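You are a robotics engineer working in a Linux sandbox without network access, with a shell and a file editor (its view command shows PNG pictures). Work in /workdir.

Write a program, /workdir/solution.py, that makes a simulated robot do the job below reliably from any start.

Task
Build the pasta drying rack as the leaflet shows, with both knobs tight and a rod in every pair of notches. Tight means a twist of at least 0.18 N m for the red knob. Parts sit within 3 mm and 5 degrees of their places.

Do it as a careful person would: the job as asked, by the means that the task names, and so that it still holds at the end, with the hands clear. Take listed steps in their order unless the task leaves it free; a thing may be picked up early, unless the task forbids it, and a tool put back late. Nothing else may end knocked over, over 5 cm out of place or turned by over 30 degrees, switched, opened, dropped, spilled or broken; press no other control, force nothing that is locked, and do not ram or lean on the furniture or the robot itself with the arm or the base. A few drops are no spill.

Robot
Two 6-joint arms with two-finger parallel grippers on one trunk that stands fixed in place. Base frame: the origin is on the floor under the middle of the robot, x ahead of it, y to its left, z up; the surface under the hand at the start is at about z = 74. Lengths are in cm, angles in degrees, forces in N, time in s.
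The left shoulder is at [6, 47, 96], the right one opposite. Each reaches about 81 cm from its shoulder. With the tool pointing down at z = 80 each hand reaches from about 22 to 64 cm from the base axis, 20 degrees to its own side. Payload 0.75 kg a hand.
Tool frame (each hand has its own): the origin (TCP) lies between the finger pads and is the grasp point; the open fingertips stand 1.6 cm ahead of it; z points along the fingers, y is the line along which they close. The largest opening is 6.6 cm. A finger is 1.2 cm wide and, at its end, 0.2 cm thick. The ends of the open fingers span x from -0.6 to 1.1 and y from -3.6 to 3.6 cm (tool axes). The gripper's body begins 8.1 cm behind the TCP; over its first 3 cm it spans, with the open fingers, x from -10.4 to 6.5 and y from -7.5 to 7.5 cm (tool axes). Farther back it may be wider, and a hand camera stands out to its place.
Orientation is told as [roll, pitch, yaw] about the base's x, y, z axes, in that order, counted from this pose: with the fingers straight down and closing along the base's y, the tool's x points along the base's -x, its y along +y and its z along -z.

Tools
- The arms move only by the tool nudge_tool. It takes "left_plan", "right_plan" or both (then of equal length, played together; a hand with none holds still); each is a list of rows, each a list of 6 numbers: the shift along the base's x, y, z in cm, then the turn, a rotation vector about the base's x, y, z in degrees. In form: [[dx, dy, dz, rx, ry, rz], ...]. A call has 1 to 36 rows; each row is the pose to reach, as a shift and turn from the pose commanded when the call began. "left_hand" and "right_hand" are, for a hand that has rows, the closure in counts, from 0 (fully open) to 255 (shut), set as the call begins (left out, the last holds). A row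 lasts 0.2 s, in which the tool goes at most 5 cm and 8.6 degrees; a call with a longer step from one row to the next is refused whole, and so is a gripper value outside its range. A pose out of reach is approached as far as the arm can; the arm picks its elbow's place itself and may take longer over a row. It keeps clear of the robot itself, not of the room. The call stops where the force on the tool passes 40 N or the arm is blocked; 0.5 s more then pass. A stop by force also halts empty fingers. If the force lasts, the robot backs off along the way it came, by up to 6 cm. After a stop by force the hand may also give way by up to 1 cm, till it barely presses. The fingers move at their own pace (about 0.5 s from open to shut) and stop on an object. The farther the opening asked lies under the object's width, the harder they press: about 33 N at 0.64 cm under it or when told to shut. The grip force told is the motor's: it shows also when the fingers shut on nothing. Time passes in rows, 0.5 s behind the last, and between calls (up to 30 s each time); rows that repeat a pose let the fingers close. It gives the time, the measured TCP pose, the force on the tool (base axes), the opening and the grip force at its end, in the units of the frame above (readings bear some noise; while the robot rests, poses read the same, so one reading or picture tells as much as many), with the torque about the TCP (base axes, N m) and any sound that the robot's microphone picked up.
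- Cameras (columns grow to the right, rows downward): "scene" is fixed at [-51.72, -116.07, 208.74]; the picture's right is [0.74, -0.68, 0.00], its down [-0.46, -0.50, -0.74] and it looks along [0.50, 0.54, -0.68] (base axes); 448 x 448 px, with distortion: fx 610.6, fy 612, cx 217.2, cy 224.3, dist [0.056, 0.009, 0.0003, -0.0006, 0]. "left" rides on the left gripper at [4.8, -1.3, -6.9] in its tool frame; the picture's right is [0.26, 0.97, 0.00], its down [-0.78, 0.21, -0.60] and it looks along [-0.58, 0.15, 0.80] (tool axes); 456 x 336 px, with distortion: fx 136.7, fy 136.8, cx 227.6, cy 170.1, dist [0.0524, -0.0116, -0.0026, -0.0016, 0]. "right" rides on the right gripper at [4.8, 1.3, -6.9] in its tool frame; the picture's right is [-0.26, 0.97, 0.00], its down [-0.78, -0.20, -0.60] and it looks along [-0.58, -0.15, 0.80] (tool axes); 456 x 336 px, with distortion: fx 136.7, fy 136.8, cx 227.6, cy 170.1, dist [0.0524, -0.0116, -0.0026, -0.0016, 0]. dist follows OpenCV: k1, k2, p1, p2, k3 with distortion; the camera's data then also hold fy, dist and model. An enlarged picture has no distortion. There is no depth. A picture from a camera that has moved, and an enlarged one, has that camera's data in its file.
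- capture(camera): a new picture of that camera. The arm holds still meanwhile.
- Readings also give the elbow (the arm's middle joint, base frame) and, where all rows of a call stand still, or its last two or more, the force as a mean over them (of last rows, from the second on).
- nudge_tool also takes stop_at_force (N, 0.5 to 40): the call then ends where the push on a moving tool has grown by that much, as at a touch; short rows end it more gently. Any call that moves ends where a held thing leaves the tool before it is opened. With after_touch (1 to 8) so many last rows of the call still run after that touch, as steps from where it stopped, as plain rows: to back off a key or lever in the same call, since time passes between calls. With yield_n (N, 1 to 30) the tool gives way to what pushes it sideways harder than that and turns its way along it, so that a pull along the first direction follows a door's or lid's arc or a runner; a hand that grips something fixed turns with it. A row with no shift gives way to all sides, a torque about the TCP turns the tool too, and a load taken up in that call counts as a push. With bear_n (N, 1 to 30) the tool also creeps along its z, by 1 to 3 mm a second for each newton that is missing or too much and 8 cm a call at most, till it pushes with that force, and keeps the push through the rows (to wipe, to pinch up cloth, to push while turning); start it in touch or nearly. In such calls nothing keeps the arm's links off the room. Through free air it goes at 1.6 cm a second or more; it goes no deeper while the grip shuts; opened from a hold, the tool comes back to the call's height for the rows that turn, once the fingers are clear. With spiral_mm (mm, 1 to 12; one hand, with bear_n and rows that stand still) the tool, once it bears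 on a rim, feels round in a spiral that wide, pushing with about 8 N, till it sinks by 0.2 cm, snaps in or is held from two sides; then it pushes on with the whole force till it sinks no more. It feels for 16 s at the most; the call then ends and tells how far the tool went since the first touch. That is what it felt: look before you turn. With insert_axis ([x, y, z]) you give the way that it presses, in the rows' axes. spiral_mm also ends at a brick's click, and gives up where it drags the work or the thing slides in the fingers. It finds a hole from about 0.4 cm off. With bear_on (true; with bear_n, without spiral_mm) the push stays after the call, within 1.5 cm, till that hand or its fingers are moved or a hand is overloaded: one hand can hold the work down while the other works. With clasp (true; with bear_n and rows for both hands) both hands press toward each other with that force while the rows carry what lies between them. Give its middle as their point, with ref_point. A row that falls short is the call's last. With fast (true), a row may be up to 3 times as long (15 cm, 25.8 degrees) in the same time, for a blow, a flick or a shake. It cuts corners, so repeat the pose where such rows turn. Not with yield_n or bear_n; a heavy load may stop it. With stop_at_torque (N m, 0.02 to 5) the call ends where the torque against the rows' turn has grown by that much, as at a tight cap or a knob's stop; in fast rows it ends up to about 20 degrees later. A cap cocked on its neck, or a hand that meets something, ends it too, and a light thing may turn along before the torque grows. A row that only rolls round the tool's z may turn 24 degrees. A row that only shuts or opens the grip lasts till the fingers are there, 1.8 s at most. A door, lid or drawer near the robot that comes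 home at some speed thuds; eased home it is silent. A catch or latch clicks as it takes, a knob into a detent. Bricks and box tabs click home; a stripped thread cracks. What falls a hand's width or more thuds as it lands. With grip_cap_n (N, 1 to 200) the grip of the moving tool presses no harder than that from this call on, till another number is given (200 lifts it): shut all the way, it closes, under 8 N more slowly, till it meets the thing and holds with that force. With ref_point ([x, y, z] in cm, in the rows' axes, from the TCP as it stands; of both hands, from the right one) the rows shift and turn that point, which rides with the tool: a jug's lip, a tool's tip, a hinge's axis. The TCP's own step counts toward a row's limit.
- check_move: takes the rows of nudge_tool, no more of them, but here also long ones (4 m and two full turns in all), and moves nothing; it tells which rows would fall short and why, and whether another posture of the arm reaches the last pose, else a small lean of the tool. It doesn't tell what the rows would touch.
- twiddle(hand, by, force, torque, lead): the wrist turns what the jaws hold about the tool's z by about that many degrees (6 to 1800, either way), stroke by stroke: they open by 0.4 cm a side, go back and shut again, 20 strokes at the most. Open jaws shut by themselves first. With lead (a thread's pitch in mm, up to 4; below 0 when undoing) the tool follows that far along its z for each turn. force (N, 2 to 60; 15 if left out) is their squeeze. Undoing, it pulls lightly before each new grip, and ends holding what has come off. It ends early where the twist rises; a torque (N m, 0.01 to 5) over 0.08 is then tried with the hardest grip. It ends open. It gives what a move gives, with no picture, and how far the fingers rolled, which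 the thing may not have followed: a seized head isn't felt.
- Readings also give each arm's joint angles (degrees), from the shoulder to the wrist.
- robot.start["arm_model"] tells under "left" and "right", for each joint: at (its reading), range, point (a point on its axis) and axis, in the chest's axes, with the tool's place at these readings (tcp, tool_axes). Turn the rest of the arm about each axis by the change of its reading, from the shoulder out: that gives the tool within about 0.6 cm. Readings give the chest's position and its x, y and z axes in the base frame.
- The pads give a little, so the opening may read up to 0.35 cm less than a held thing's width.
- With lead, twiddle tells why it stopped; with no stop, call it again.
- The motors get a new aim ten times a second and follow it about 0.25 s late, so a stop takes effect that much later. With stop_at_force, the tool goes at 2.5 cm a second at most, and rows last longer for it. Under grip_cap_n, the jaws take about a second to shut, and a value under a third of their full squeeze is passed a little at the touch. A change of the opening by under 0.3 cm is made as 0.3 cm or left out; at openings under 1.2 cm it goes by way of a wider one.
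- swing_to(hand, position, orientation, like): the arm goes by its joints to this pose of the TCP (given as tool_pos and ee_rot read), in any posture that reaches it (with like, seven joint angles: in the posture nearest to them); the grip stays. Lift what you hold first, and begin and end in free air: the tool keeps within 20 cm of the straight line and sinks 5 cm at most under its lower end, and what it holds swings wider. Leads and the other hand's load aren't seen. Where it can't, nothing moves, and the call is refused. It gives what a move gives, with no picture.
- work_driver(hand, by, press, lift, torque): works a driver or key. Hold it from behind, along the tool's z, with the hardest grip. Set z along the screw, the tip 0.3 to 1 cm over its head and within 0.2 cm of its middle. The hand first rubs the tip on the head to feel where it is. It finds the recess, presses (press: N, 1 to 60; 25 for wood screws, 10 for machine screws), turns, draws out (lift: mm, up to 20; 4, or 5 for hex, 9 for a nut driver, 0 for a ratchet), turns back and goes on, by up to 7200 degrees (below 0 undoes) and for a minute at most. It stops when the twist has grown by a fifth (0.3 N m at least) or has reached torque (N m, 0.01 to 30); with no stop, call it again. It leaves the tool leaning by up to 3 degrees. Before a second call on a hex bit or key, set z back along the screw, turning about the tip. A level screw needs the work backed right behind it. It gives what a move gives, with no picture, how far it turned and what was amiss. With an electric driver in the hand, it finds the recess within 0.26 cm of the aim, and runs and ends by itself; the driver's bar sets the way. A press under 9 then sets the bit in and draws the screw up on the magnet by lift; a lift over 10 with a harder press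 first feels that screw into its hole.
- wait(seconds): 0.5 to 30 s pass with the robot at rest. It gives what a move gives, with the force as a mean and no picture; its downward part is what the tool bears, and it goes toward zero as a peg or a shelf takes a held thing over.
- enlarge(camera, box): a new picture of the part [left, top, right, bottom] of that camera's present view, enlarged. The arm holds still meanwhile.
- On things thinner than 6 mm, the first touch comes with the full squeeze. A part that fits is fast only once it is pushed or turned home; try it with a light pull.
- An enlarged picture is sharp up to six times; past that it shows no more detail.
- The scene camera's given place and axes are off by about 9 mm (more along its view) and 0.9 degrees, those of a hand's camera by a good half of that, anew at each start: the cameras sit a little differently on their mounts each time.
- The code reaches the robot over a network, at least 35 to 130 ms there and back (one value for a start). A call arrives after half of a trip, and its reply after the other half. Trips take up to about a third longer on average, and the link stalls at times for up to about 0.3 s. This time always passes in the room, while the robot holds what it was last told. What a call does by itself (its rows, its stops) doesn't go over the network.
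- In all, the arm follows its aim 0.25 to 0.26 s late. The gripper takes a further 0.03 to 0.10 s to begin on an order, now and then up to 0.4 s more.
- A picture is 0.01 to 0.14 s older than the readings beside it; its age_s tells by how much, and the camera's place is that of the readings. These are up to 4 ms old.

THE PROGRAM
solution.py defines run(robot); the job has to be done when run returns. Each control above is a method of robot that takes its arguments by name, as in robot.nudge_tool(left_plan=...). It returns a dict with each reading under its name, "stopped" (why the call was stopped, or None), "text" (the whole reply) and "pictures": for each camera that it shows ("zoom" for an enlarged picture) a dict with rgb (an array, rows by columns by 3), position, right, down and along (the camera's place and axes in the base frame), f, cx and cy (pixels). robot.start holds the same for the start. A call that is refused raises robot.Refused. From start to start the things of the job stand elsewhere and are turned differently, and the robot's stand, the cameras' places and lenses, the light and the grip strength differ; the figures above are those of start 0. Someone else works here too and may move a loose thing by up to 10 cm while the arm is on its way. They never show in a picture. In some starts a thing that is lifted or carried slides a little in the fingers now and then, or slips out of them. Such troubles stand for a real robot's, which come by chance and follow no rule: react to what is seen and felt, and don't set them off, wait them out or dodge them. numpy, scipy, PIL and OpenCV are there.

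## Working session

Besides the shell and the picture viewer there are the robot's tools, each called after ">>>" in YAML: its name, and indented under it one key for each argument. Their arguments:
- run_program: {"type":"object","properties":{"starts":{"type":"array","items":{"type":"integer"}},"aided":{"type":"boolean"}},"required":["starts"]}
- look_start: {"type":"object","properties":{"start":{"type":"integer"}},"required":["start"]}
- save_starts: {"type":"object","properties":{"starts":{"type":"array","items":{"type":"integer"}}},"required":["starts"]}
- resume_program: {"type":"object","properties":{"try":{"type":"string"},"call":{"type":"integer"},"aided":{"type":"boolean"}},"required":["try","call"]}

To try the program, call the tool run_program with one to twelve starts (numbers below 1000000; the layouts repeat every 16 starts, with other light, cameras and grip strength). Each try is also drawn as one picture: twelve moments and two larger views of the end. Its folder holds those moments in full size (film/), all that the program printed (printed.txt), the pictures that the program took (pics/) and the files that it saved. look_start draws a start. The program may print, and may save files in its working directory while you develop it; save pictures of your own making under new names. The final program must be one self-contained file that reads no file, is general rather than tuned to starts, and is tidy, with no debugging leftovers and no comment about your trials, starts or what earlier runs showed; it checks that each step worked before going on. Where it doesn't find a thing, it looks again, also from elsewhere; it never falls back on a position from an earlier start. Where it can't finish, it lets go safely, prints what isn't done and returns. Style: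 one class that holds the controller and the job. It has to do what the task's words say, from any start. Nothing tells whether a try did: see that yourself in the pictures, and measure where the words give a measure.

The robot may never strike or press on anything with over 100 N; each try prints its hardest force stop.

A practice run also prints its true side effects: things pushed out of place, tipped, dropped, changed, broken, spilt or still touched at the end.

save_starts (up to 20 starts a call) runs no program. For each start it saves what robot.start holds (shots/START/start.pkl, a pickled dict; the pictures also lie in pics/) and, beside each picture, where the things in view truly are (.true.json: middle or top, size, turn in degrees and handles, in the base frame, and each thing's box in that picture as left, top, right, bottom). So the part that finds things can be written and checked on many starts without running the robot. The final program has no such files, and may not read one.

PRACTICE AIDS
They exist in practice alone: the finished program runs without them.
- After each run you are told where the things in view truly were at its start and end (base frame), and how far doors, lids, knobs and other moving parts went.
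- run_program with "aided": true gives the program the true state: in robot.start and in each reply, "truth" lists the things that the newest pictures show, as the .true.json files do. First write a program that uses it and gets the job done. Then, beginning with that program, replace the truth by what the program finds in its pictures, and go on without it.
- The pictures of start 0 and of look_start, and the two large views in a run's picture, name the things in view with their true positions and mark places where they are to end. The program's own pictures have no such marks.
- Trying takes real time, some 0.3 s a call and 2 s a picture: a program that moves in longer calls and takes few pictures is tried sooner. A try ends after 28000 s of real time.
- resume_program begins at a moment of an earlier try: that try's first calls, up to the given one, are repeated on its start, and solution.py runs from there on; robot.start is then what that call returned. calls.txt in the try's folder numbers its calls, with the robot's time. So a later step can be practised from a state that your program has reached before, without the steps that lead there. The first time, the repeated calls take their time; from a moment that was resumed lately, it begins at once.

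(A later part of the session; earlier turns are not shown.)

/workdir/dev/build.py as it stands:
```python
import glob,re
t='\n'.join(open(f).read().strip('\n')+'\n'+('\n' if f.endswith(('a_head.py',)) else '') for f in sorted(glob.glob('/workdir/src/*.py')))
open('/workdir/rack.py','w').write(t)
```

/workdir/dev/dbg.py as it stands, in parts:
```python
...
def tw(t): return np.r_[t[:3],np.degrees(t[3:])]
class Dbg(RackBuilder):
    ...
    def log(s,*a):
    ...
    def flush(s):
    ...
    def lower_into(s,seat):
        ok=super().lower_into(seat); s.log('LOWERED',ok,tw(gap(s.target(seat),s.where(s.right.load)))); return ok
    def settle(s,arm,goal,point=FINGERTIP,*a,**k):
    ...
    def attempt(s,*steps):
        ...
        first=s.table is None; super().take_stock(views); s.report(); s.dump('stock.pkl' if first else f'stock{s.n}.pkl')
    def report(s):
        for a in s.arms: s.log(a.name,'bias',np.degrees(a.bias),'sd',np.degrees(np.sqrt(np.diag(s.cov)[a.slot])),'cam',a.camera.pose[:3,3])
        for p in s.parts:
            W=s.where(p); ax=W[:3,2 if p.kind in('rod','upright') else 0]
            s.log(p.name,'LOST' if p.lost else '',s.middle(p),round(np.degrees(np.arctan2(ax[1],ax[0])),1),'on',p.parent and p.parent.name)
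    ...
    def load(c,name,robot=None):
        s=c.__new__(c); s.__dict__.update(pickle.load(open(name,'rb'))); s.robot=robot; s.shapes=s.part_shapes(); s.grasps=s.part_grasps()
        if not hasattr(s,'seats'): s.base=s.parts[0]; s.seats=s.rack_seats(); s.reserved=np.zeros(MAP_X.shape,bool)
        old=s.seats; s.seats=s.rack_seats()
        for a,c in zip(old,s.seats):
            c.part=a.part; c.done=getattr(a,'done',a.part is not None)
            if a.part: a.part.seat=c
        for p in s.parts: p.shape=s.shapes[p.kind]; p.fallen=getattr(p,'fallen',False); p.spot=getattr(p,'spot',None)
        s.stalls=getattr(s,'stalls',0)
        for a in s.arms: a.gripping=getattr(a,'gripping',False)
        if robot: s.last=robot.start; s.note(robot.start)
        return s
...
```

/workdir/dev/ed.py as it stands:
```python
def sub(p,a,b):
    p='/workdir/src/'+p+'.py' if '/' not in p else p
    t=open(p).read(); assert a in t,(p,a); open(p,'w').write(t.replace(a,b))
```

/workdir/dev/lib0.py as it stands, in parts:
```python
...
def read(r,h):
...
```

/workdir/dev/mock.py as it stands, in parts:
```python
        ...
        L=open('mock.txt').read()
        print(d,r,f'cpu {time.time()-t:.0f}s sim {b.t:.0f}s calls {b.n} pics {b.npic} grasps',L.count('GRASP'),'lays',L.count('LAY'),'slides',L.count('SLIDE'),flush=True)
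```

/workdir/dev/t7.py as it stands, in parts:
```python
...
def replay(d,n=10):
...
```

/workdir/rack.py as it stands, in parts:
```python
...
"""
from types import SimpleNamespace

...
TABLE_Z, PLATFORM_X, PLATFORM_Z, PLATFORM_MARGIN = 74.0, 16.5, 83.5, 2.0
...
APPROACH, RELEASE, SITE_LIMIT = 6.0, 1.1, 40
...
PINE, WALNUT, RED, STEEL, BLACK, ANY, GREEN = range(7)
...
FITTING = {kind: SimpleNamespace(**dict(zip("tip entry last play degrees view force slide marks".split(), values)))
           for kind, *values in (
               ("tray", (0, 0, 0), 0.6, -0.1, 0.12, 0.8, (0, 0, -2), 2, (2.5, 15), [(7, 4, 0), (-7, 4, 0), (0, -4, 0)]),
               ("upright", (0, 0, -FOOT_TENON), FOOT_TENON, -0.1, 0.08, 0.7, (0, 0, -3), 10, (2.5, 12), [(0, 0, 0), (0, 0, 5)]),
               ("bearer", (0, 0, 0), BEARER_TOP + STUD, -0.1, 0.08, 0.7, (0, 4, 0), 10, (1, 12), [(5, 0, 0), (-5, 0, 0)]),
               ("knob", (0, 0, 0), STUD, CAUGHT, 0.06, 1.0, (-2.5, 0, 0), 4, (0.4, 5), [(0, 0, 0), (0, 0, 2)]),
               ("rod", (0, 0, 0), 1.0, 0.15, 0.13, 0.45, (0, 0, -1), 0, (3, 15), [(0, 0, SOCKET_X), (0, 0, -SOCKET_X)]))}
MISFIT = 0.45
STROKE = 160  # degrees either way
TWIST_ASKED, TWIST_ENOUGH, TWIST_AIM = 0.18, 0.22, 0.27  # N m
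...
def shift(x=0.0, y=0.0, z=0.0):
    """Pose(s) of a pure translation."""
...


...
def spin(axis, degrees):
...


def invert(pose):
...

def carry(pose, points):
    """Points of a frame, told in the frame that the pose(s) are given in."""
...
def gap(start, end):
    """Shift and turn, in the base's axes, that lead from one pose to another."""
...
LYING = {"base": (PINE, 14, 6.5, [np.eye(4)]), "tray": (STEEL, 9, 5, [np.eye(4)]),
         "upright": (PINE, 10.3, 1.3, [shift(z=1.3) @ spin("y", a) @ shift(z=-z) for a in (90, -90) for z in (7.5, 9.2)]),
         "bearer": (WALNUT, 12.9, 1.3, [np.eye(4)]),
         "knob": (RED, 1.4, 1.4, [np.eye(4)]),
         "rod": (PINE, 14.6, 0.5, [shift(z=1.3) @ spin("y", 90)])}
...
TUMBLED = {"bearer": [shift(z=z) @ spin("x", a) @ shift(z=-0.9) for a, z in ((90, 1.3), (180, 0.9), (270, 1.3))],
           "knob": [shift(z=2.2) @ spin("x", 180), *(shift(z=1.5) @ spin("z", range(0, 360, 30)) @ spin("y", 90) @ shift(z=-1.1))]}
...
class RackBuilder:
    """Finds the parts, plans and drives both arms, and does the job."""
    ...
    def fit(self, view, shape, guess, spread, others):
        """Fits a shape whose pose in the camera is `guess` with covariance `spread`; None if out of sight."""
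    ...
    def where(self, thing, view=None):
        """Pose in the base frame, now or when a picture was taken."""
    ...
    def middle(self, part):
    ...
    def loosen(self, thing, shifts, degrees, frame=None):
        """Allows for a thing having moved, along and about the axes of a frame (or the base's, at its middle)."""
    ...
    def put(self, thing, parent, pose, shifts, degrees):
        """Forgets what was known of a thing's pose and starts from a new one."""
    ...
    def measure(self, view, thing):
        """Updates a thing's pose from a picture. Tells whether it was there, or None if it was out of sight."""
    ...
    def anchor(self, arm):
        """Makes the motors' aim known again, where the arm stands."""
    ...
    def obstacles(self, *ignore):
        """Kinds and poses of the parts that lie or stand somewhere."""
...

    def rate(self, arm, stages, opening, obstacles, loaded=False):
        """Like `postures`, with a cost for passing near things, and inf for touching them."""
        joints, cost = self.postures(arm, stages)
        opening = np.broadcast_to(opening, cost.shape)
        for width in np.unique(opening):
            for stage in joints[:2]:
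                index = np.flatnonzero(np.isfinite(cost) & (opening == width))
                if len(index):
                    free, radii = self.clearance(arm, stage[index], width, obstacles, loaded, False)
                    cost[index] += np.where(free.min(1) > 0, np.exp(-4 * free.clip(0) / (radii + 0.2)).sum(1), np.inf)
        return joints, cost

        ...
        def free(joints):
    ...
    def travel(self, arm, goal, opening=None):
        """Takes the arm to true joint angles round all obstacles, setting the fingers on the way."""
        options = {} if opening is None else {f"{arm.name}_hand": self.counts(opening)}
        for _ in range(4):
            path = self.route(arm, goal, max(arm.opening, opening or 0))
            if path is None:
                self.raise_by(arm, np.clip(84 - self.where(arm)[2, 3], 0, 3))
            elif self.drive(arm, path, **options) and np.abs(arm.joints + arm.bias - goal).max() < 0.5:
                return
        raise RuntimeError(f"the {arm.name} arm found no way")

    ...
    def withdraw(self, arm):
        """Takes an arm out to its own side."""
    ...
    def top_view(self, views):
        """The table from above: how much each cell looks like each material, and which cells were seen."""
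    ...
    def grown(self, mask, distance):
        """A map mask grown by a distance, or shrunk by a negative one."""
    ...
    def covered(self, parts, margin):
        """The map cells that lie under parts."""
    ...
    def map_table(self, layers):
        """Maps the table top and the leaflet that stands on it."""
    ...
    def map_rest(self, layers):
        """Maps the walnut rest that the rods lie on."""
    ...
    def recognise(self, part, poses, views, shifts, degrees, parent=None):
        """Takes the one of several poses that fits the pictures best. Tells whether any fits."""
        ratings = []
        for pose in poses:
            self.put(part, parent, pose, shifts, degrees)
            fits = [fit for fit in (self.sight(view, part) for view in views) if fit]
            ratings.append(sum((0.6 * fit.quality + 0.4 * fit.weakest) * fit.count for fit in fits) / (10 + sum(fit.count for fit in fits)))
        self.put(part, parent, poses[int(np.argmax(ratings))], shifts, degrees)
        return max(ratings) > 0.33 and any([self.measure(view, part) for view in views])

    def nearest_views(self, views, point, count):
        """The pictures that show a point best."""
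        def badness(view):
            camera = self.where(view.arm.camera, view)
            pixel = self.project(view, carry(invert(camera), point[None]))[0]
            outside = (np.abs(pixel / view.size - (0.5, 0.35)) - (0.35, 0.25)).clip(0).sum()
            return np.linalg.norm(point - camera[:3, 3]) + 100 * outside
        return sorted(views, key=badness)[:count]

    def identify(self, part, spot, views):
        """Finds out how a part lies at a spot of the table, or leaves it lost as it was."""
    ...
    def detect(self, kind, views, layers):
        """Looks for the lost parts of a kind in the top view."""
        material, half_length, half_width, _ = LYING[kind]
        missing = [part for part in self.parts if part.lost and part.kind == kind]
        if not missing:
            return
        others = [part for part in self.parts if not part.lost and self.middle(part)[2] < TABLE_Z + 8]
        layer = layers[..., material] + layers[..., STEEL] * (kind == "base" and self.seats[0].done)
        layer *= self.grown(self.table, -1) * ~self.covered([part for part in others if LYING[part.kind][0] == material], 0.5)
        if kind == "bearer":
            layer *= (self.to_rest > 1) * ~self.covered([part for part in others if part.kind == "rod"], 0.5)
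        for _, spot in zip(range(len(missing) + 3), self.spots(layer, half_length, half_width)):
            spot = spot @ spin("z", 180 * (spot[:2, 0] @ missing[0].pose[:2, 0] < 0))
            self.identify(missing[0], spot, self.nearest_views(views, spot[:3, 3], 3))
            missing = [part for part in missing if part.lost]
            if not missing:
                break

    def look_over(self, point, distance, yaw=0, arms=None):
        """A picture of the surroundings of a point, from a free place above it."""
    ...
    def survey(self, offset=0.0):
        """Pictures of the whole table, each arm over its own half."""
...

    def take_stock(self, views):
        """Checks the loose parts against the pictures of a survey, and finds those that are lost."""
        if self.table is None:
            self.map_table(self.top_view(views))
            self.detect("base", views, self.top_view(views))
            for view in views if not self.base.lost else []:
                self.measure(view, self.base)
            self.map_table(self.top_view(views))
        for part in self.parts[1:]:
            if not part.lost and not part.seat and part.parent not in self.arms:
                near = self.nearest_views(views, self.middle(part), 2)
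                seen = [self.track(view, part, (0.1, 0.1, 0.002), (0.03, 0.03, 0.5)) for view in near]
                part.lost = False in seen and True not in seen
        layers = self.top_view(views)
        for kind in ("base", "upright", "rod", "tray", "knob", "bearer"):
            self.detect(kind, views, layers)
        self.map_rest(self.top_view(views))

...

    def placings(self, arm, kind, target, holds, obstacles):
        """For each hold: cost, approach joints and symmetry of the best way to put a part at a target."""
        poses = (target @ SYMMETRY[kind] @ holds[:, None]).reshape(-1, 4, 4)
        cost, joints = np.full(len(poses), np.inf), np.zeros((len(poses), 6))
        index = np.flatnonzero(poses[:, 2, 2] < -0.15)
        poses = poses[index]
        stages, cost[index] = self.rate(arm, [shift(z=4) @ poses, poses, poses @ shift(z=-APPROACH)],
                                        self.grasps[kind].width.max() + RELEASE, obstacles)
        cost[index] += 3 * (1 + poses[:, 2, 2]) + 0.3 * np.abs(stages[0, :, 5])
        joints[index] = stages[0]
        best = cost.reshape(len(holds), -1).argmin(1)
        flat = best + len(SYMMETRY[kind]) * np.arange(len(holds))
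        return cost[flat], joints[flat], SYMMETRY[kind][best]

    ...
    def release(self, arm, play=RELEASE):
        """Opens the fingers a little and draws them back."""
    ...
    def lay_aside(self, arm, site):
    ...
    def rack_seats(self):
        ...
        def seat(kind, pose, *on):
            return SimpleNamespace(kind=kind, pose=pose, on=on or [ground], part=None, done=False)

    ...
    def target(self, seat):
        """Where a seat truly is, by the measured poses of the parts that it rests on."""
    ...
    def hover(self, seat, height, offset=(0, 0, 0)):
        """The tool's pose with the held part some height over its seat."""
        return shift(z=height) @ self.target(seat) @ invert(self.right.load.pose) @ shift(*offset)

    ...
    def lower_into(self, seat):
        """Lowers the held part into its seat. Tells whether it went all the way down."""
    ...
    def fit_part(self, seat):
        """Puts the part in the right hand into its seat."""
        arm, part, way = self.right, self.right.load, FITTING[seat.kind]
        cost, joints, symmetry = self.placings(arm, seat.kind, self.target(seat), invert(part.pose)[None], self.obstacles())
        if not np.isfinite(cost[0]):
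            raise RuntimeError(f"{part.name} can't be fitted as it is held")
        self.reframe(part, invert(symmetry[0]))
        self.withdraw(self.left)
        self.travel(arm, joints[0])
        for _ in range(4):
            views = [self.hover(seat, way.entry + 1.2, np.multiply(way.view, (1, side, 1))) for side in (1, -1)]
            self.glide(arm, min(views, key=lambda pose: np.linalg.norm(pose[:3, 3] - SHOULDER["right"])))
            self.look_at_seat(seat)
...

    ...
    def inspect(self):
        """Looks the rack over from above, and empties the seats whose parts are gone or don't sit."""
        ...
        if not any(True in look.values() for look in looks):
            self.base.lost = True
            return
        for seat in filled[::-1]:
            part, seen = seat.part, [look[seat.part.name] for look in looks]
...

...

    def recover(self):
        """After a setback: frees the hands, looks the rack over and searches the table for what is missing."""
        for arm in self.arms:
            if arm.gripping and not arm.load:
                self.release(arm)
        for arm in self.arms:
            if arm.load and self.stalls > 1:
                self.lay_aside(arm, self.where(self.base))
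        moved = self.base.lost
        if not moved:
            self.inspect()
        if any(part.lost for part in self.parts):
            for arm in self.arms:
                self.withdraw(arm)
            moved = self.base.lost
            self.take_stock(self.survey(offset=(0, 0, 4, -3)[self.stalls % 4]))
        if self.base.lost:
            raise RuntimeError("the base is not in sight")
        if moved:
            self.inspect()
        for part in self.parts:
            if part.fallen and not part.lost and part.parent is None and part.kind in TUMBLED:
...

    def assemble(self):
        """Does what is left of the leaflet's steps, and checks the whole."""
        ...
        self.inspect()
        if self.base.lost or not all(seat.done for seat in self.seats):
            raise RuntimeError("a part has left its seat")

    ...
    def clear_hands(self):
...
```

```bash
cd /workdir; cat dev/qs.py; grep -n "SETBACK\|FILL\|SLID\|LAY\|GRASP\|INSPECT\|REPLY" runs/027_start18/log.txt | cut -c1-200 | head -40; grep -n "base 1 \(OK\|BAD\)" runs/027_start18/log.txt | cut -c1-110 | head -50; ls runs/027_start18 | grep -v jpg
```

```text
import re,glob,sys,numpy as np,collections
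D=collections.defaultdict(list)
for f in sorted(sum([glob.glob(f'/workdir/runs/{p}/log.txt') for p in sys.argv[1:]],[])):
    on=False
    for l in open(f):
        if 'DUMP' in l: on=True
        m=re.search(r'v (\d+) (\w+) (\d )?(OK|BAD) q=([\d.]+)/([\d.]+) n=(\d+)',l)
        if m and on: D[m[2]].append((float(m[5]),float(m[6]),int(m[7]),f.split('/')[3][-7:],int(m[1])))
for k,v in D.items():
    a=np.array([x[:2] for x in v]); print(k,len(v),'q',np.percentile(a[:,0],[1,5,25,50]).round(2),'w',np.percentile(a[:,1],[1,5,25,50]).round(2))
    print('   ',' '.join(f'{x[3][5:]}:{x[4]}={x[0]}/{x[1]}/{x[2]}' for x in v if x[0]<0.6 or x[1]<0.25)[:1500])
95:[23 28s] GRASP right tray 1 1
107:[31 36s] LAY right tray 1 [ 32.5 -61.   74. ]
114:[38 44s] GRASP right upright 1 17
126:[46 53s] LAY right upright 1 [ 44.5 -68.5  75.3]
133:[53 61s] GRASP right upright 2 17
145:[61 69s] LAY right upright 2 [ 39.56 -45.74  75.3 ]
152:[68 78s] SLIDE [ 52.   -48.    74.     0.     0.    74.74]
153:[68 78s] GRASP right base 1 23
193:[105 112s] SLID [-0.15  0.63  0.    0.    0.    1.44]
195:[105 112s] FILL tray
196:[105 112s] GRASP right tray 1 1
211:[116 123s] SETBACK RuntimeError('tray 1 does not show in the right hand') ['assemble', 'fill', 'fit_part', 'look_at_seat', 'in_hand']
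213:[116 123s] INSPECT
218:[120 132s] INSPECTED 0 lost []
219:[120 132s] LAY right tray 1 [ 32.5 -61.   74. ]
226:[127 142s] GRASP right upright 2 20
238:[135 154s] LAY right upright 2 [ 49.  -28.   75.3]
242:[139 160s] REPLY nudge_tool ['stopped in row 3 (right hand): the force on the tool passed its limit at 46 N (the readings are from after the stop); the commanded pose is now the measured one']
243:[140 161s] PLAYFAIL from [24.36 35.93 94.68  1.44 48.53 24.05] at [24.46 34.37 95.41  1.3  49.52 24.61] to [24.36 38.68 95.76  1.74 46.28 23.11]
248:[143 164s] FILL tray
249:[143 164s] GRASP right tray 1 1
265:[154 176s] SETBACK RuntimeError('base 1 is not where it was') ['assemble', 'fill', 'fit_part', 'look_at_seat']
267:[154 176s] LAY right tray 1 [ 32.5 -61.   74. ]
274:[161 184s] INSPECT
279:[165 191s] INSPECTED 0 lost []
281:[165 191s] FILL tray
282:[165 191s] GRASP right tray 1 1
297:[176 205s] SETBACK RuntimeError('tray 1 does not show in the right hand') ['assemble', 'fill', 'fit_part', 'look_at_seat', 'in_hand']
299:[176 205s] LAY right tray 1 [ 32.5 -61.   74. ]
306:[183 214s] INSPECT
311:[187 222s] INSPECTED 0 lost []
313:[187 222s] FILL tray
314:[187 222s] GRASP right tray 1 4
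329:[198 235s] SETBACK RuntimeError('tray 1 does not show in the right hand') ['assemble', 'fill', 'fit_part', 'look_at_seat', 'in_hand']
331:[198 235s] LAY right tray 1 [ 32.5 -61.   74. ]
338:[205 244s] INSPECT
343:[209 252s] INSPECTED 0 lost []
345:[209 252s] FILL tray
346:[209 252s] GRASP right tray 1 1
362:[220 265s] SETBACK RuntimeError('base 1 is not where it was') ['assemble', 'fill', 'fit_part', 'look_at_seat']
21:[22 20s]   v 5 base 1 OK q=0.86/0.71 n=215 d [-0.13  0.03 -0.59  1.2  -0.09  2.78]
22:[22 20s]   v 2 base 1 OK q=0.86/0.67 n=214 d [-0.05 -0.15 -0.16  0.14  0.39 -0.34]
23:[22 20s]   v 8 base 1 OK q=0.86/0.52 n=175 d [ 0.24 -0.07  0.26 -0.05 -0.49 -0.23]
24:[22 20s]   v 1 base 1 OK q=0.71/0.50 n=65 d [ 0.18 -0.04 -0.06  0.15 -0.16  0.03]
25:[22 20s]   v 2 base 1 OK q=0.86/0.59 n=214 d [-0.04 -0.03 -0.05 -0.09  0.09 -0.06]
26:[22 20s]   v 3 base 1 OK q=0.86/0.50 n=36 d [-0.08  0.14 -0.02  0.21  0.08  0.  ]
27:[22 20s]   v 5 base 1 OK q=0.86/0.54 n=213 d [-0.04 -0.04 -0.05 -0.08  0.1   0.06]
28:[22 20s]   v 6 base 1 OK q=0.78/0.52 n=220 d [-0.13 -0.03 -0.06  0.05  0.17 -0.06]
29:[22 20s]   v 7 base 1 OK q=0.83/0.50 n=51 d [ 0.08  0.03  0.04  0.03 -0.09  0.06]
30:[22 20s]   v 8 base 1 OK q=0.86/0.51 n=172 d [ 0.06 -0.05  0.03 -0.2  -0.12 -0.07]
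157:[71 82s]   v 26 base 1 OK q=0.86/0.50 n=119 d [-0.06 -0.01  0.14  0.04  0.08 -0.02]
160:[73 83s]   v 27 base 1 OK q=0.86/0.50 n=113 d [-0.03  0.    0.05  0.17  0.06 -0.07]
166:[78 88s]   v 28 base 1 OK q=0.81/0.50 n=90 d [-0.02 -0.12  0.03  0.19  0.04 -0.54]
168:[80 90s]   v 29 base 1 OK q=0.81/0.50 n=90 d [0.01 0.07 0.02 0.13 0.05 0.25]
170:[82 92s]   v 30 base 1 OK q=0.80/0.50 n=91 d [0.   0.04 0.   0.11 0.04 0.12]
172:[84 93s]   v 31 base 1 OK q=0.80/0.51 n=94 d [ 0.01 -0.01 -0.    0.08  0.05 -0.05]
174:[86 95s]   v 32 base 1 OK q=0.79/0.50 n=90 d [ 0.01  0.02 -0.02  0.05  0.03  0.13]
176:[88 97s]   v 33 base 1 OK q=0.80/0.50 n=91 d [ 0.01 -0.01 -0.02  0.02  0.04  0.06]
178:[90 99s]   v 34 base 1 OK q=0.82/0.51 n=92 d [ 0.01 -0.03 -0.03  0.06  0.05 -0.06]
180:[92 100s]   v 35 base 1 OK q=0.81/0.51 n=91 d [ 0.01 -0.06 -0.03  0.1   0.05 -0.1 ]
182:[94 102s]   v 36 base 1 OK q=0.81/0.51 n=90 d [ 0.01  0.06 -0.04 -0.01  0.    0.26]
184:[96 104s]   v 37 base 1 OK q=0.81/0.51 n=92 d [ 0.02 -0.02 -0.06  0.02  0.01 -0.01]
186:[98 106s]   v 38 base 1 OK q=0.80/0.42 n=93 d [ 0.01 -0.02 -0.03  0.02  0.04 -0.02]
188:[100 107s]   v 39 base 1 OK q=0.80/0.36 n=94 d [ 0.01 -0.01 -0.03 -0.04  0.05  0.04]
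192:[105 112s]   v 40 base 1 OK q=0.87/0.58 n=258 d [-0.03 -0.08  0.04 -0.   -0.03  0.05]
215:[118 127s]   v 45 base 1 OK q=0.82/0.11 n=120 d [ 0.05  1.17 -0.04  0.28  0.14  4.6 ]
217:[120 132s]   v 46 base 1 BAD q=0.01/0.01 n=98 d [ 0.01 -0.   -0.    0.   -0.   -0.01]
264:[154 176s]   v 57 base 1 BAD q=0.23/0.07 n=33 d [ 0.    0.08 -0.01  0.04  0.02 -0.09]
276:[163 186s]   v 60 base 1 OK q=0.55/0.06 n=261 d [ 0.03  0.    0.08  0.41 -0.27  0.23]
278:[165 191s]   v 61 base 1 BAD q=0.06/0.01 n=254 d [ 0.    0.05 -0.01  0.06 -0.01 -0.02]
308:[185 217s]   v 68 base 1 OK q=0.53/0.05 n=257 d [-0.02  0.02  0.07  0.23  0.09 -0.04]
310:[187 222s]   v 69 base 1 BAD q=0.06/0.01 n=252 d [-0.    0.05 -0.01  0.05 -0.   -0.02]
340:[207 247s]   v 76 base 1 OK q=0.55/0.06 n=262 d [ 0.03  0.01  0.05  0.18  0.06 -0.01]
342:[209 252s]   v 77 base 1 BAD q=0.06/0.01 n=254 d [-0.    0.01  0.    0.01  0.   -0.01]
361:[220 265s]   v 81 base 1 BAD q=0.24/0.07 n=35 d [-0.    0.08 -0.01  0.03  0.01 -0.07]
373:[229 276s]   v 84 base 1 OK q=0.54/0.06 n=255 d [ 0.01  0.01  0.01  0.2   0.07 -0.02]
375:[231 280s]   v 85 base 1 BAD q=0.06/0.01 n=254 d [-0.   -0.   -0.    0.01 -0.   -0.01]
405:[251 306s]   v 92 base 1 OK q=0.54/0.06 n=258 d [-0.01 -0.01  0.03  0.12  0.07  0.05]
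407:[253 311s]   v 93 base 1 BAD q=0.05/0.01 n=251 d [-0.    0.04 -0.01  0.03 -0.   -0.02]
426:[264 325s]   v 97 base 1 BAD q=0.26/0.07 n=35 d [-0.01  0.11 -0.01  0.05  0.01 -0.11]
438:[273 335s]   v 100 base 1 OK q=0.55/0.06 n=261 d [ 0.01  0.03  0.01  0.16  0.07 -0.  ]
440:[275 340s]   v 101 base 1 BAD q=0.06/0.01 n=257 d [ 0.    0.02 -0.    0.02 -0.   -0.01]
459:[286 354s]   v 105 base 1 BAD q=0.34/0.08 n=42 d [-0.    0.09 -0.01  0.03 -0.   -0.1 ]
calls.txt
f00.pkl
film
film.png
log.txt
pics
printed.txt
set116.pkl
set154.pkl
set176.pkl
set198.pkl
set220.pkl
set242.pkl
set264.pkl
set286.pkl
solution.py
stock.pkl
views.pkl
```

```bash
cd /workdir/dev; PYTHONPATH=.:$PYTHONPATH python3 qs.py; cat views.py t7.py
```

```text
from dbg import *
def load_views(d):
    out={}
    with open(f'/workdir/runs/{d}/views.pkl','rb') as f:
        while True:
            try: v=pickle.load(f); out[v[0]]=v
            except EOFError: return out
def restore(b,rec):
    id,arm,image,green,focal,centre,joints,cov,states=rec
    by={t.name:t for t in b.things}
    for t,(pose,parent,lost,bias,opening) in zip(b.things,states):
        t.pose=pose; t.parent=by.get(parent); t.lost=lost
        if t.kind=='arm': t.bias=bias; t.opening=opening; t.shape=b.finger_shape(opening); t.joints=joints[t.name]
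    for a in b.arms: a.load=next((p for p in b.parts if p.parent is a),None)
    b.cov=cov.astype(float)
    v=SimpleNamespace(arm=by[arm],image=image.astype(np.float32),green=green,focal=focal,centre=centre,joints=joints,size=np.array(image.shape[1::-1]),id=id,canvas=np.clip(255*(image/255)**0.8,0,255).astype(np.uint8))
    return v
def rectify(b,v,frame,xr,zr,ppc=100,step=0.5):
    X,Z=np.meshgrid(np.arange(*xr,1/ppc),np.arange(zr[1],zr[0],-1/ppc))
    P=np.stack([X,0*X,Z],-1)
    px=b.project(v,carry(invert(b.where(v.arm.camera,v))@frame,P)).astype(np.float32)
    im=cv2.remap(v.canvas,px,None,cv2.INTER_CUBIC)
    for x in np.arange(np.ceil(xr[0]/step)*step,xr[1],step):
        c=int((x-xr[0])*ppc); im[::4,c]=(0,255,255); cv2.putText(im,f'{x:g}',(c+1,10),0,0.33,(255,255,0))
    for z in np.arange(np.ceil(zr[0]/step)*step,zr[1],step):
        r=min(int((zr[1]-z)*ppc),len(im)-1); im[r,::4]=(0,255,255); cv2.putText(im,f'{z:g}',(0,r-1),0,0.33,(255,255,0))
    return im[...,::-1]
# replay survey of a run with fresh state
from views import *
def replay(d,n=10):
    V=load_views(d); os.chdir('/workdir/runs/'+d)
    b=Dbg.load('stock.pkl'); b.logf=open('/tmp/replay.txt','w'); b.table=None; b.to_leaflet=np.full(MAP_X.shape,99.); b.to_rest=b.to_leaflet.copy(); b.dump=lambda *a:0; b.flush=lambda:0
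    restore(b,V[1]); views=[]
    for a in b.arms:
        t=b.tints(cv2.imread(f'pics/000_{a.name}.png')[20:170,100:356,::-1]); a.green=a.usual_green=np.median(t[t[:,0]<np.percentile(t[:,0],40)],0)
    for i in range(1,n+1):
        id,arm,image,green,focal,centre,joints,cov,states=V[i]; arm=getattr(b,arm)
        for t,s in zip(b.things,states):
            if t.kind=='arm': t.opening=s[4]; t.shape=b.finger_shape(s[4]); t.joints=joints[t.name]
        t=b.tints(image); t=t[np.abs(t-arm.usual_green)[:,:2].max(1)<0.1]; arm.green=np.median(t,0)
        v=SimpleNamespace(arm=arm,image=image.astype(np.float32),green=arm.green,focal=focal,centre=centre,joints=joints,size=np.array(image.shape[1::-1]),id=id,canvas=np.clip(255*(image/255)**0.8,0,255).astype(np.uint8))
        views.append(v); b.measure(v,arm)
    b.take_stock(views); return b,views
if __name__=='__main__':
    b,views=replay(sys.argv[1]); print([a.usual_green for a in b.arms]); print(open('/tmp/replay.txt').read().replace('  ',' '))
```

```bash
cd /workdir/dev; PYTHONPATH=.:$PYTHONPATH python3 qs.py '027_*' '02[0-6]*' | cut -c1-1300
```

```text
knob 223 q [0.38 0.49 0.7  0.74] w [0.16 0.4  0.49 0.5 ]
    16:15=0.49/0.44/18 16:17=0.51/0.42/30 16:25=0.58/0.46/17 16:27=0.51/0.42/30 16:35=0.03/0.12/18 16:37=0.49/0.42/28 16:37=0.53/0.42/31 16:36=0.59/0.44/29 16:47=0.47/0.37/30 16:50=0.56/0.41/44 16:47=0.46/0.4/31 16:57=0.47/0.4/31 16:57=0.54/0.43/31 16:67=0.5/0.4/30 16:67=0.52/0.45/30 16:77=0.56/0.44/31 16:77=0.49/0.44/28 16:87=0.47/0.37/31 16:90=0.52/0.33/45 16:87=0.48/0.39/32 23:69=0.37/0.07/63 23:69=0.43/0.3/77 23:70=0.53/0.36/76 27:27=0.02/0.02/67 27:42=0.48/0.3/62
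bearer 334 q [0.54 0.6  0.8  0.83] w [0.2  0.37 0.51 0.52]
    15:80=0.07/0.03/56 17:89=0.7/0.17/77 21:72=0.57/0.35/90 21:73=0.54/0.35/90 21:74=0.54/0.35/84 21:75=0.55/0.35/85 21:76=0.54/0.37/85 21:77=0.54/0.34/90 24:84=0.32/0.05/80 24:84=0.78/0.13/68 24:116=0.59/0.35/79 24:117=0.58/0.38/79 26:81=0.56/0.4/83 26:82=0.56/0.34/82 26:83=0.58/0.37/77 26:84=0.59/0.38/78 26:85=0.58/0.38/73
base 469 q [0.06 0.67 0.78 0.82] w [0.01 0.1  0.5  0.51]
    17:46=0.78/0.15/83 18:45=0.82/0.11/120 18:46=0.01/0.01/98 18:57=0.23/0.07/33 18:60=0.55/0.06/261 18:61=0.06/0.01/254 18:68=0.53/0.05/257 18:69=0.06/0.01/252 18:76=0.55/0.06/262 18:77=0.06/0.01/254 18:81=0.24/0.07/35 18:84=0.54/0.06/255 18:85=0.06/0.01/254 18:92=0.54/0.06/258 18:93=0.05/0.01/251 18:97=0.26/0.07/35 18:100=0.55/0.06/261 18:101=0.06/0.01/257 18:105=0.34/0.08/42 21:26=0.82/0.07/162 21:51=0.71/0.23/78 24:62=0.8/0.24/76 24:72=0.81/0.19/80 25:24=0.77/0.07/136 25:25=0.77/0.07/137 25:26=0.76/0.05/136 25:27=0.76/0.03/137 25:28=0.76/0.05/136 26:26=0.82/0.22/161 26:62=0.68/0.14/106 27:81=0.67/0.23/99 27:84=0.72/0.19/82 27:90=0.74/0.17/80 27:101=0.61/0.09/99
tray 448 q [0.11 0.49 0.7  0.8 ] w [0.08 0.23 0.47 0.5 ]
    16:15=0.11/0.06/124 16:25=0.12/0.06/125 16:35=0.1/0.09/110 16:42=0.62/0.24/152 16:45=0.12/0.08/144 16:55=0.11/0.06/126 16:65=0.12/0.07/127 16:75=0.1/0.09/105 16:85=0.12/0.08/147 17:46=0.55/0.5/192 17:47=0.57/0.46/198 17:48=0.54/0.49/277 17:54=0.52/0.33/254 18:44=0.16/0.16/52 18:57=0.43/0.16/50 18:65=0.15/0.16/21 18:73=0.38/0.16/58 18:81=0.47/0.19/50 18:89=0.11/0.12/18 18:97=0.44/0.18/50 19:53=0.77/0.21/235 20:37=0.53/0.48/183 20:38=0.5/0.43/202 20:39=0.53/0.45/261 21:44=0.59/0.5/208 21:47=0.47/0.43/259 21:52=0.5/0.24/214 21:53=0.47/0.28/273 21:57=0.58/0.46/137 21:63=0.51/0.33/77 21:64=0.59/0.31/163 21:65=0.46/0.38/125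 22:52=0.49/0.22/193 22:53=0.56/0.47/263 22:70=0.71/0.22/200 22:72=0.54/0.47/255 23:44=0.53/0.5/197 23:45=0.5/0.1/201 23:46=0.45/0.28/254 23:50=0.59/0.48/217 23:53=0.57/0.37/178 23:54=0.52/0.36/257 24:63=0.49/0.41/183 24:77=0.54/0.5/199 25:71=0.57/0.5/256 26:43=0.54/0.46/259 26:48=0.64/0.23/207 26:50=0.63/0.18/206 26:52=0.5/0.38/196 26:61=0.63/0.18/207 27:78=0.63/0.21/209 27:85=0.55/0.41/202 27:89=0.48/0.45/192 27:90=0.55/0.4/182 27:91=0.48/0.31/202 27:101=0.58/0.49/247
upright 510 q [0.27 0.7  0.82 0.85] w [0.02 0.25 0.5  0.5 ]
    15:80=0.02/0.02/41 16:14=0.05/0.06/69 16:11=0.57/0.18/58 16:14=0.34/0.02/66 16:11=0.56/0.13/62 16:22=0.7/0.23/59 16:24=0.21/0.03/61 16:32=0.74/0.15/84 16:34=0.5/0.09/27 16:34=0.26/0.02/46 16:44=0.58/0.1/52 16:44=0.42/0.02/72 16:41=0.36/0.13/54 16:54=0.37/0.02/60 16:64=0.34/0.03/64 16:74=0.54/0.14/24 16:84=0.52/0.18/52 16:82=0.06/0.04/129 18:53=0.44/0.17/157 21:43=0.84/0.17/101 22:54=0.01/0.01/132 23:50=0.83/0.06/97 26:51=0.81/0.19/100 27:73=0.81/0.12/44 27:78=0.82/0.19/92 27:117=0.59/0.37/57
rod 215 q [0.06 0.33 0.76 0.84] w [0.04 0.05 0.32 0.5 ]
    16:16=0.07/0.06/103 16:12=0.73/0.12/193 16:14=0.5/0.04/103 16:14=0.53/0.01/70 16:14=0.45/0.21/33 16:26=0.08/0.07/103 16:24=0.79/0.21/126 16:22=0.37/0.16/55 16:26=0.06/0.05/112 16:24=0.53/0.04/104 16:24=0.54/0.02/69 16:24=0.57/0.13/57 16:35=0.09/0.08/131 16:32=0.46/0.19/195 16:32=0.4/0.15/51 16:35=0.16/0.13/104 16:35=0.06/0.06/123 16:34=0.37/0.05/49 16:42=0.41/0.05/75 16:44=0.56/0.05/124 16:44=0.55/0.05/65 16:44=0.64/0.22/78 16:42=0.63/0.04/114 16:43=0.37/0.04/74 16:56=0.07/0.04/108 16:54=0.79/0.18/127 16:52=0.65/0.04/128 16:54=0.49/0.05/106 16:54=0.53/0.06/97 16:54=0.55/0.12/50 16:52=0.62/0.04/102 16:64=0.78/0.21/126 16:62=0.65/0.15/127 16:64=0.49/0.06/107 16:64=0.53/0.05/67 16:64=0.57/0.18/49 16:62=0.65/0.09/119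 16:75=0.09/0.09/133 16:72=0.52/0.23/199 16:72=0.54/0.05/62 16:75=0.16/0.1/111 16:75=0.06/0.05/127 16:74=0.39/0.05/48 16:74=0.46/0.17/38 16:72=0.66/0.24/122 16:82=0.25/0.05/52 16:84=0.54/0.04/129 16:84=0.53/0.06/73 16:84=0.64/0.14/88 16:82=0.69/0.14/181
left 48 q [0.57 0.59 0.72 0.78] w [0.29 0.3  0.48 0.52]
    16:54=0.59/0.31/102 16:84=0.57/0.33/100 27:33=0.58/0.3/99
right 72 q [0.05 0.05 0.06 0.06] w [0.01 0.02 0.02 0.02]
    16:15=0.05/0.02/103 16:16=0.07/0.03/103 16:17=0.06/0.02/104 16:18=0.08/0.02/104 16:19=0.06/0.02/104 16:20=0.06/0.02/104 16:25=0.06/0.02/104 16:26=0.07/0.02/104 16:27=0.06/0.02/104 16:28=0.08/0.02/104 16:29=0.06/0.02/104 16:30=0.06/0.02/104 16:35=0.05/0.02/104 16:36=0.07/0.02/104 16:37=0.06/0.02/104 16:38=0.08/0.02/104 16:39=0.06/0.02/104 16:40=0.06/0.02/104 16:45=0.07/0.01/103 16:46=0.06/0.02/104 16:47=0.06/0.02/104 16:48=0.09/0.03/104 16:49=0.06/0.02/104 16:50=0.05/0.02/104 16:55=0.05/0.02/104 16:56=0.06/0.02/103 16:57=0.06/0.02/104 16:58=0.09/0.03/104 16:59=0.06/0.02/104 16:60=0.06/0.03/104 16:65=0.05/0.02/104 16:66=0.06/0.02/101 16:67=0.06/0.02/104 16:68=0.08/0.02/104 16:69=0.06/0.02/104 16:70=0.06/0.02/104 16:75=0.05/0.02/104 16:76=0.06/0.02/104 16:77=0.06/0.02/104 16:78=0.07/0.02/104 16:79=0.05/0.02/104 16:80=0.06/0.02/104 16:85=0.06/0.01/104 16:86=0.06/0.02/104 16:87=0.06/0.02/104 16:88=0.09/0.03/104 16:89=0.05/0.02/104 16:90=0.05/0.02/104
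```

```bash
cd /workdir/dev; cat > /tmp/e.py <<'EOF'
from ed import sub
# recognition over the nearest views of each candidate
sub('h_survey','''        ratings = []
        for pose in poses:
            self.put(part, parent, pose, shifts, degrees)
            fits = [fit for fit in (self.sight(view, part) for view in views) if fit]
            ratings.append(sum((0.6 * fit.quality + 0.4 * fit.weakest) * fit.count for fit in fits) / (10 + sum(fit.count for fit in fits)))
        self.put(part, parent, poses[int(np.argmax(ratings))], shifts, degrees)
        return max(ratings) > 0.33 and any([self.measure(view, part) for view in views])

    def nearest_views(self, views, point, count):
        """The pictures that show a point best."""
        def badness(view):
''','''        ratings = []
        for pose in poses:
            self.put(part, parent, pose, shifts, degrees)
            ratings.append(self.rating(part, views))
        self.put(part, parent, poses[int(np.argmax(ratings))], shifts, degrees)
        return max(ratings) > 0.33 and any([self.measure(view, part) for view in self.best_views(part, views)])

    def rating(self, part, views):
        """How well a part fits pictures near where it is thought to be, from 0 to about 0.7."""
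        fits = [fit for fit in (self.sight(view, part) for view in self.best_views(part, views)) if fit]
        return sum((0.6 * fit.quality + 0.4 * fit.weakest) * fit.count for fit in fits) / (10 + sum(fit.count for fit in fits))

    def best_views(self, part, views):
        """The three pictures that show a part best."""
        point = self.middle(part)

        def badness(view):
''')
sub('h_survey','return sorted(views, key=badness)[:count]','return sorted(views, key=badness)[:3]')
sub('h_survey','''        others = [part for part in self.parts if not part.lost and self.middle(part)[2] < TABLE_Z + 8]
        layer = layers[..., material] + layers[..., STEEL] * (kind == "base" and self.seats[0].done)
        layer *= self.grown(self.table, -1) * ~self.covered([part for part in others if LYING[part.kind][0] == material], 0.5)
''','''        others = [part for part in self.parts if not part.lost and self.middle(part)[2] < TABLE_Z + 8]
        layer = layers[..., material] * self.grown(self.table, -1)
        layer *= ~self.covered([part for part in others if LYING[part.kind][0] == material], 0.5)
''')
sub('h_survey','''        for _, spot in zip(range(len(missing) + 3), self.spots(layer, half_length, half_width)):
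            spot = spot @ spin("z", 180 * (spot[:2, 0] @ missing[0].pose[:2, 0] < 0))
            self.identify(missing[0], spot, self.nearest_views(views, spot[:3, 3], 3))
''','''        for spot in islice(self.spots(layer, half_length, half_width), len(missing) + 3):
            self.identify(missing[0], spot, views)
''')
sub('a_head','from types import','from itertools import islice\nfrom types import')
t=open('/workdir/src/h_survey.py').read()
i=t.index('    def take_stock')
t=t[:i]+'''    def find_base(self, views):
        """Finds the base anew, with whatever stands on it, since a move along its edges hardly shows nearby."""
        base, layers = self.base, self.top_view(views)
        layer = (layers[..., PINE] + layers[..., STEEL] * self.seats[0].done) * self.grown(self.table, -1)
        spots = [spot @ spin("z", 180 * (spot[:2, 0] @ base.pose[:2, 0] < 0))
                 for spot in islice(self.spots(layer, *LYING["base"][1:3]), 2)]
        pose = base.pose
        if not self.recognise(base, [pose, *spots], views, (1.0, 1.0, 0.01), (0.03, 0.03, 3)):
            base.pose, base.lost = pose, True
            raise RuntimeError("the base is not in sight")

    def take_stock(self, views):
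        """Checks the loose parts against the pictures of a survey, and finds those that are lost."""
        if self.table is None:
            self.map_table(self.top_view(views))
            self.find_base(views)
            for view in views:
                self.measure(view, self.base)
            self.map_table(self.top_view(views))
        for part in self.parts[1:]:
            if not part.lost and not part.seat and part.parent not in self.arms:
                self.loosen(part, (0.1, 0.1, 0.002), (0.03, 0.03, 0.5))
                part.lost = self.rating(part, views) < 0.5
        layers = self.top_view(views)
        for kind in ("upright", "rod", "tray", "knob", "bearer"):
            self.detect(kind, views, layers)
        self.map_rest(self.top_view(views))
'''
open('/workdir/src/h_survey.py','w').write(t)
t=open('/workdir/src/k_job.py').read()
i,j=t.index('    def recover'),t.index('    def assemble')
t=t[:i]+'''    def recover(self):
        """After a setback: frees the hands, and looks anew for the base, the loose parts and those in their seats."""
        for arm in self.arms:
            if arm.gripping and not arm.load:
                self.release(arm)
        for arm in self.arms:
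            self.withdraw(arm)
        views = self.survey(offset=(0, 0, 4, -3)[self.stalls % 4])
        if self.table is not None:
            self.find_base(views)
        if any(seat.part for seat in self.seats):
            self.inspect()
        self.take_stock(views)
        for part in self.parts:
            if part.fallen and not part.lost and part.parent is None and part.kind in TUMBLED:
                self.identify(part, part.spot, [self.look_over(self.middle(part), 7)])
        for arm in self.arms:
            if arm.load and self.stalls > 1:
                self.lay_aside(arm, self.where(self.base))

'''+t[j:]
open('/workdir/src/k_job.py','w').write(t)
sub('k_job','''            self.base.lost = True
            return
''','''            raise RuntimeError("the rack is not where it was")
''')
sub('k_job','if self.base.lost or not all(seat.done','if not all(seat.done')
# slack
sub('g_plan','def rate(self, arm, stages, opening, obstacles, loaded=False):','def rate(self, arm, stages, opening, obstacles, loaded=False, slack=0.0):')
sub('g_plan','and inf for touching them."""','and inf for overlapping them by more than `slack`."""')
sub('g_plan','np.where(free.min(1) > 0, np.exp','np.where((free / radii).min(1) > -slack, np.exp')
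sub('i_grasp','def placings(self, arm, kind, target, holds, obstacles):','def placings(self, arm, kind, target, holds, obstacles, slack=0.0):')
sub('i_grasp','self.grasps[kind].width.max() + RELEASE, obstacles)','self.grasps[kind].width.max() + RELEASE, obstacles, slack=slack)')
sub('k_job','invert(part.pose)[None], self.obstacles())','invert(part.pose)[None], self.obstacles(), 0.2)')
# aim beyond
sub('j_site','part=None, done=False)','part=None, done=False, aim_off=np.zeros(3))')
sub('k_job','return shift(z=height) @ self.target(seat) @ invert','return shift(*seat.aim_off + (0, 0, height)) @ self.target(seat) @ invert')
sub('k_job','''        for _ in range(4):
            views = [self.hover''','''        for beyond in BEYOND if seat.kind == "upright" else np.zeros(4):
            sight = (self.target(seat) - self.where(arm.camera))[:3, 3] * (1, 1, 0)
            seat.aim_off = beyond * sight / np.linalg.norm(sight)
            views = [self.hover''')
sub('a_head','MISFIT = 0.45\n','BEYOND = (0.15, 0.3, 0.0, 0.15)  # seen from the side a socket looks too near, so each try aims this much farther\nMISFIT = 0.45\n')
EOF
PYTHONPATH=.:$PYTHONPATH python3 /tmp/e.py; python3 build.py; grep -n nearest_views ../rack.py *.py
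cat > /tmp/e.py <<'EOF'
from ed import sub
sub('/workdir/dev/dbg.py',"""ok=super().lower_into(seat); s.log('LOWERED',ok,tw(gap(s.target(seat),s.where(s.right.load)))); return ok""",
"""ok=super().lower_into(seat); d=(s.target(seat)-s.where(s.right.camera))[:2,3]; d/=np.linalg.norm(d)
        e=(carry(s.where(s.right.load),np.array([FITTING[seat.kind].tip]))-carry(s.target(seat),np.array([FITTING[seat.kind].tip])))[0]
        s.log('LOWERED',seat.kind,ok,tw(gap(s.target(seat),s.where(s.right.load))),'radial',np.array([e[:2]@d,e[1]*d[0]-e[0]*d[1]])); return ok""")
sub('/workdir/dev/dbg.py',"for a in s.arms: a.gripping=getattr(a,'gripping',False)","for a in s.arms: a.gripping=getattr(a,'gripping',False); a.usual_green=getattr(a,'usual_green',a.green)")
sub('/workdir/dev/dbg.py',"    def report(s):","""    def rating(s,part,views):
        r=super().rating(part,views)
        if r>0.25: s.log('  rating',part.name,round(r,2),s.middle(part))
        return r
    def report(s):""")
EOF
PYTHONPATH=.:$PYTHONPATH python3 /tmp/e.py
cat > t8.py <<'EOF'
from t7 import *
import re
for d in sys.argv[1:]:
    t=time.time()
    try: b,views=replay(d)
    except Exception as e: print(d,repr(e)); continue
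    lost=[p.name for p in b.parts if p.lost]
    r={p.name:round(RackBuilder.rating(b,p,views),2) for p in b.parts if not p.lost}
    p0=b.base.pose; b.find_base(views)
    print(d,'lost',lost,'ratings',list(map(float,r.values())),'base moved',tw(gap(p0,b.base.pose)),f'{time.time()-t:.0f}s',flush=True)
EOF
PYTHONPATH=.:$PYTHONPATH python3 t8.py 027_start{16,17,18,19,20,21,22,23,24,25,26,27}
```

```text
027_start16 lost [] ratings [0.7, 0.72, 0.67, 0.69, 0.68, 0.67, 0.65, 0.66, 0.67, 0.68, 0.67, 0.68, 0.68, 0.68, 0.69, 0.68] base moved [-0.01 -0.01 -0.    0.    0.01 -0.  ] 13s
027_start17 lost [] ratings [0.72, 0.72, 0.68, 0.69, 0.68, 0.67, 0.65, 0.65, 0.7, 0.67, 0.65, 0.68, 0.69, 0.68, 0.68, 0.69] base moved [-0.    0.02  0.    0.    0.    0.03] 10s
027_start18 lost [] ratings [0.71, 0.72, 0.67, 0.69, 0.68, 0.69, 0.63, 0.65, 0.68, 0.68, 0.69, 0.7, 0.69, 0.69, 0.67, 0.67] base moved [-0.01 -0.01  0.    0.01  0.01 -0.01] 10s
027_start19 lost [] ratings [0.7, 0.72, 0.68, 0.68, 0.67, 0.67, 0.65, 0.65, 0.69, 0.69, 0.68, 0.68, 0.68, 0.68, 0.69, 0.69] base moved [-0.02  0.01  0.   -0.   -0.    0.  ] 10s
027_start20 lost [] ratings [0.71, 0.71, 0.69, 0.69, 0.68, 0.68, 0.63, 0.65, 0.69, 0.7, 0.69, 0.7, 0.7, 0.7, 0.69, 0.7] base moved [-0.    0.    0.   -0.   -0.    0.01] 9s
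027_start21 lost [] ratings [0.72, 0.72, 0.67, 0.67, 0.67, 0.68, 0.65, 0.64, 0.67, 0.69, 0.68, 0.69, 0.68, 0.69, 0.68, 0.68] base moved [0.02 0.   0.   0.   0.01 0.01] 9s
027_start22 lost [] ratings [0.72, 0.73, 0.69, 0.69, 0.68, 0.68, 0.66, 0.66, 0.69, 0.69, 0.69, 0.7, 0.7, 0.66, 0.7, 0.69] base moved [ 0.01 -0.    0.    0.    0.    0.03] 9s
027_start23 lost [] ratings [0.71, 0.71, 0.69, 0.68, 0.69, 0.68, 0.64, 0.63, 0.69, 0.69, 0.69, 0.69, 0.69, 0.68, 0.65, 0.68] base moved [-0.03 -0.03  0.   -0.    0.    0.03] 9s
027_start24 lost [] ratings [0.69, 0.72, 0.68, 0.69, 0.67, 0.64, 0.66, 0.65, 0.68, 0.7, 0.66, 0.68, 0.67, 0.68, 0.69, 0.69] base moved [-0.02 -0.01  0.   -0.    0.   -0.02] 9s
027_start25 lost [] ratings [0.7, 0.71, 0.69, 0.69, 0.68, 0.68, 0.65, 0.66, 0.67, 0.67, 0.69, 0.68, 0.69, 0.67, 0.69, 0.7] base moved [ 0.03 -0.01 -0.   -0.   -0.    0.01] 9s
027_start26 lost [] ratings [0.71, 0.71, 0.68, 0.68, 0.67, 0.68, 0.65, 0.65, 0.69, 0.69, 0.69, 0.69, 0.69, 0.7, 0.69, 0.7] base moved [-0.02 -0.    0.    0.    0.    0.02] 10s
027_start27 lost [] ratings [0.7, 0.71, 0.6, 0.62, 0.66, 0.63, 0.59, 0.65, 0.69, 0.66, 0.67, 0.68, 0.66, 0.68, 0.67, 0.66] base moved [-0.   -0.01 -0.    0.   -0.   -0.01] 10s
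```

```bash
cd /workdir/dev; python3 mock.py 013_start15 027_start17 027_start20; grep -H "DUMP f05" ../runs/027_start*/log.txt | cut -c1-90
cat > res.sh <<'EOF'
#!/bin/bash
# res.sh RUN pkl [steps]: solution.py that resumes from a dump
cat > /workdir/solution.py <<EOT
import sys; sys.path.insert(0,'/workdir/dev')
from dbg import *
def run(robot):
    b=Dbg.load('/workdir/runs/$1/$2',robot)
    try: b.carry_on(${3:-[b.assemble]})
    except Exception: b.log(traceback.format_exc()); print('EXC')
    b.flush()
EOT
grep "DUMP $2" /workdir/runs/$1/log.txt
EOF
chmod +x res.sh
cat > /tmp/e.py <<'EOF'
from ed import sub
sub('k_job','''    def build(self):
        for arm in self.arms:
            self.anchor(arm)
        self.attempt(lambda: self.take_stock(self.survey()))
        furthest, steps = 0, [self.recover] * any(part.lost for part in self.parts) + [self.assemble]
        while self.stalls < 8 and not self.attempt(*steps):
            done, steps = sum(seat.done for seat in self.seats), [self.recover, self.assemble]
            self.stalls, furthest = 1 + self.stalls * (done <= furthest), max(done, furthest)
        self.clear_hands()
''','''    def carry_on(self, steps):
        """Runs steps, and after each setback recovers and assembles on, for as long as the rack keeps growing."""
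        furthest = 0
        while self.stalls < 8 and not self.attempt(*steps):
            done, steps = sum(seat.done for seat in self.seats), [self.recover, self.assemble]
            self.stalls, furthest = 1 + self.stalls * (done <= furthest), max(done, furthest)
        self.clear_hands()

    def build(self):
        for arm in self.arms:
            self.anchor(arm)
        self.attempt(lambda: self.take_stock(self.survey()))
        self.carry_on([self.recover] * any(part.lost for part in self.parts) + [self.assemble])
''')
EOF
PYTHONPATH=.:$PYTHONPATH python3 /tmp/e.py; python3 build.py; ./res.sh 027_start19 f05.pkl
```

```text
013_start15 ok cpu 11s sim 490s calls 460 pics 150 grasps 26 lays 2 slides 1
027_start17 ok cpu 13s sim 527s calls 498 pics 163 grasps 28 lays 4 slides 1
027_start20 ok cpu 12s sim 470s calls 451 pics 147 grasps 25 lays 2 slides 1
../runs/027_start17/log.txt:[261 322s] DUMP f05.pkl call 261
../runs/027_start19/log.txt:[234 266s] DUMP f05.pkl call 234
../runs/027_start20/log.txt:[216 276s] DUMP f05.pkl call 216
../runs/027_start21/log.txt:[230 263s] DUMP f05.pkl call 230
../runs/027_start22/log.txt:[257 300s] DUMP f05.pkl call 257
../runs/027_start23/log.txt:[236 304s] DUMP f05.pkl call 236
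../runs/027_start24/log.txt:[367 398s] DUMP f05.pkl call 367
../runs/027_start25/log.txt:[274 324s] DUMP f05.pkl call 274
../runs/027_start26/log.txt:[269 306s] DUMP f05.pkl call 269
../runs/027_start27/log.txt:[380 446s] DUMP f05.pkl call 380
[234 266s] DUMP f05.pkl call 234
```

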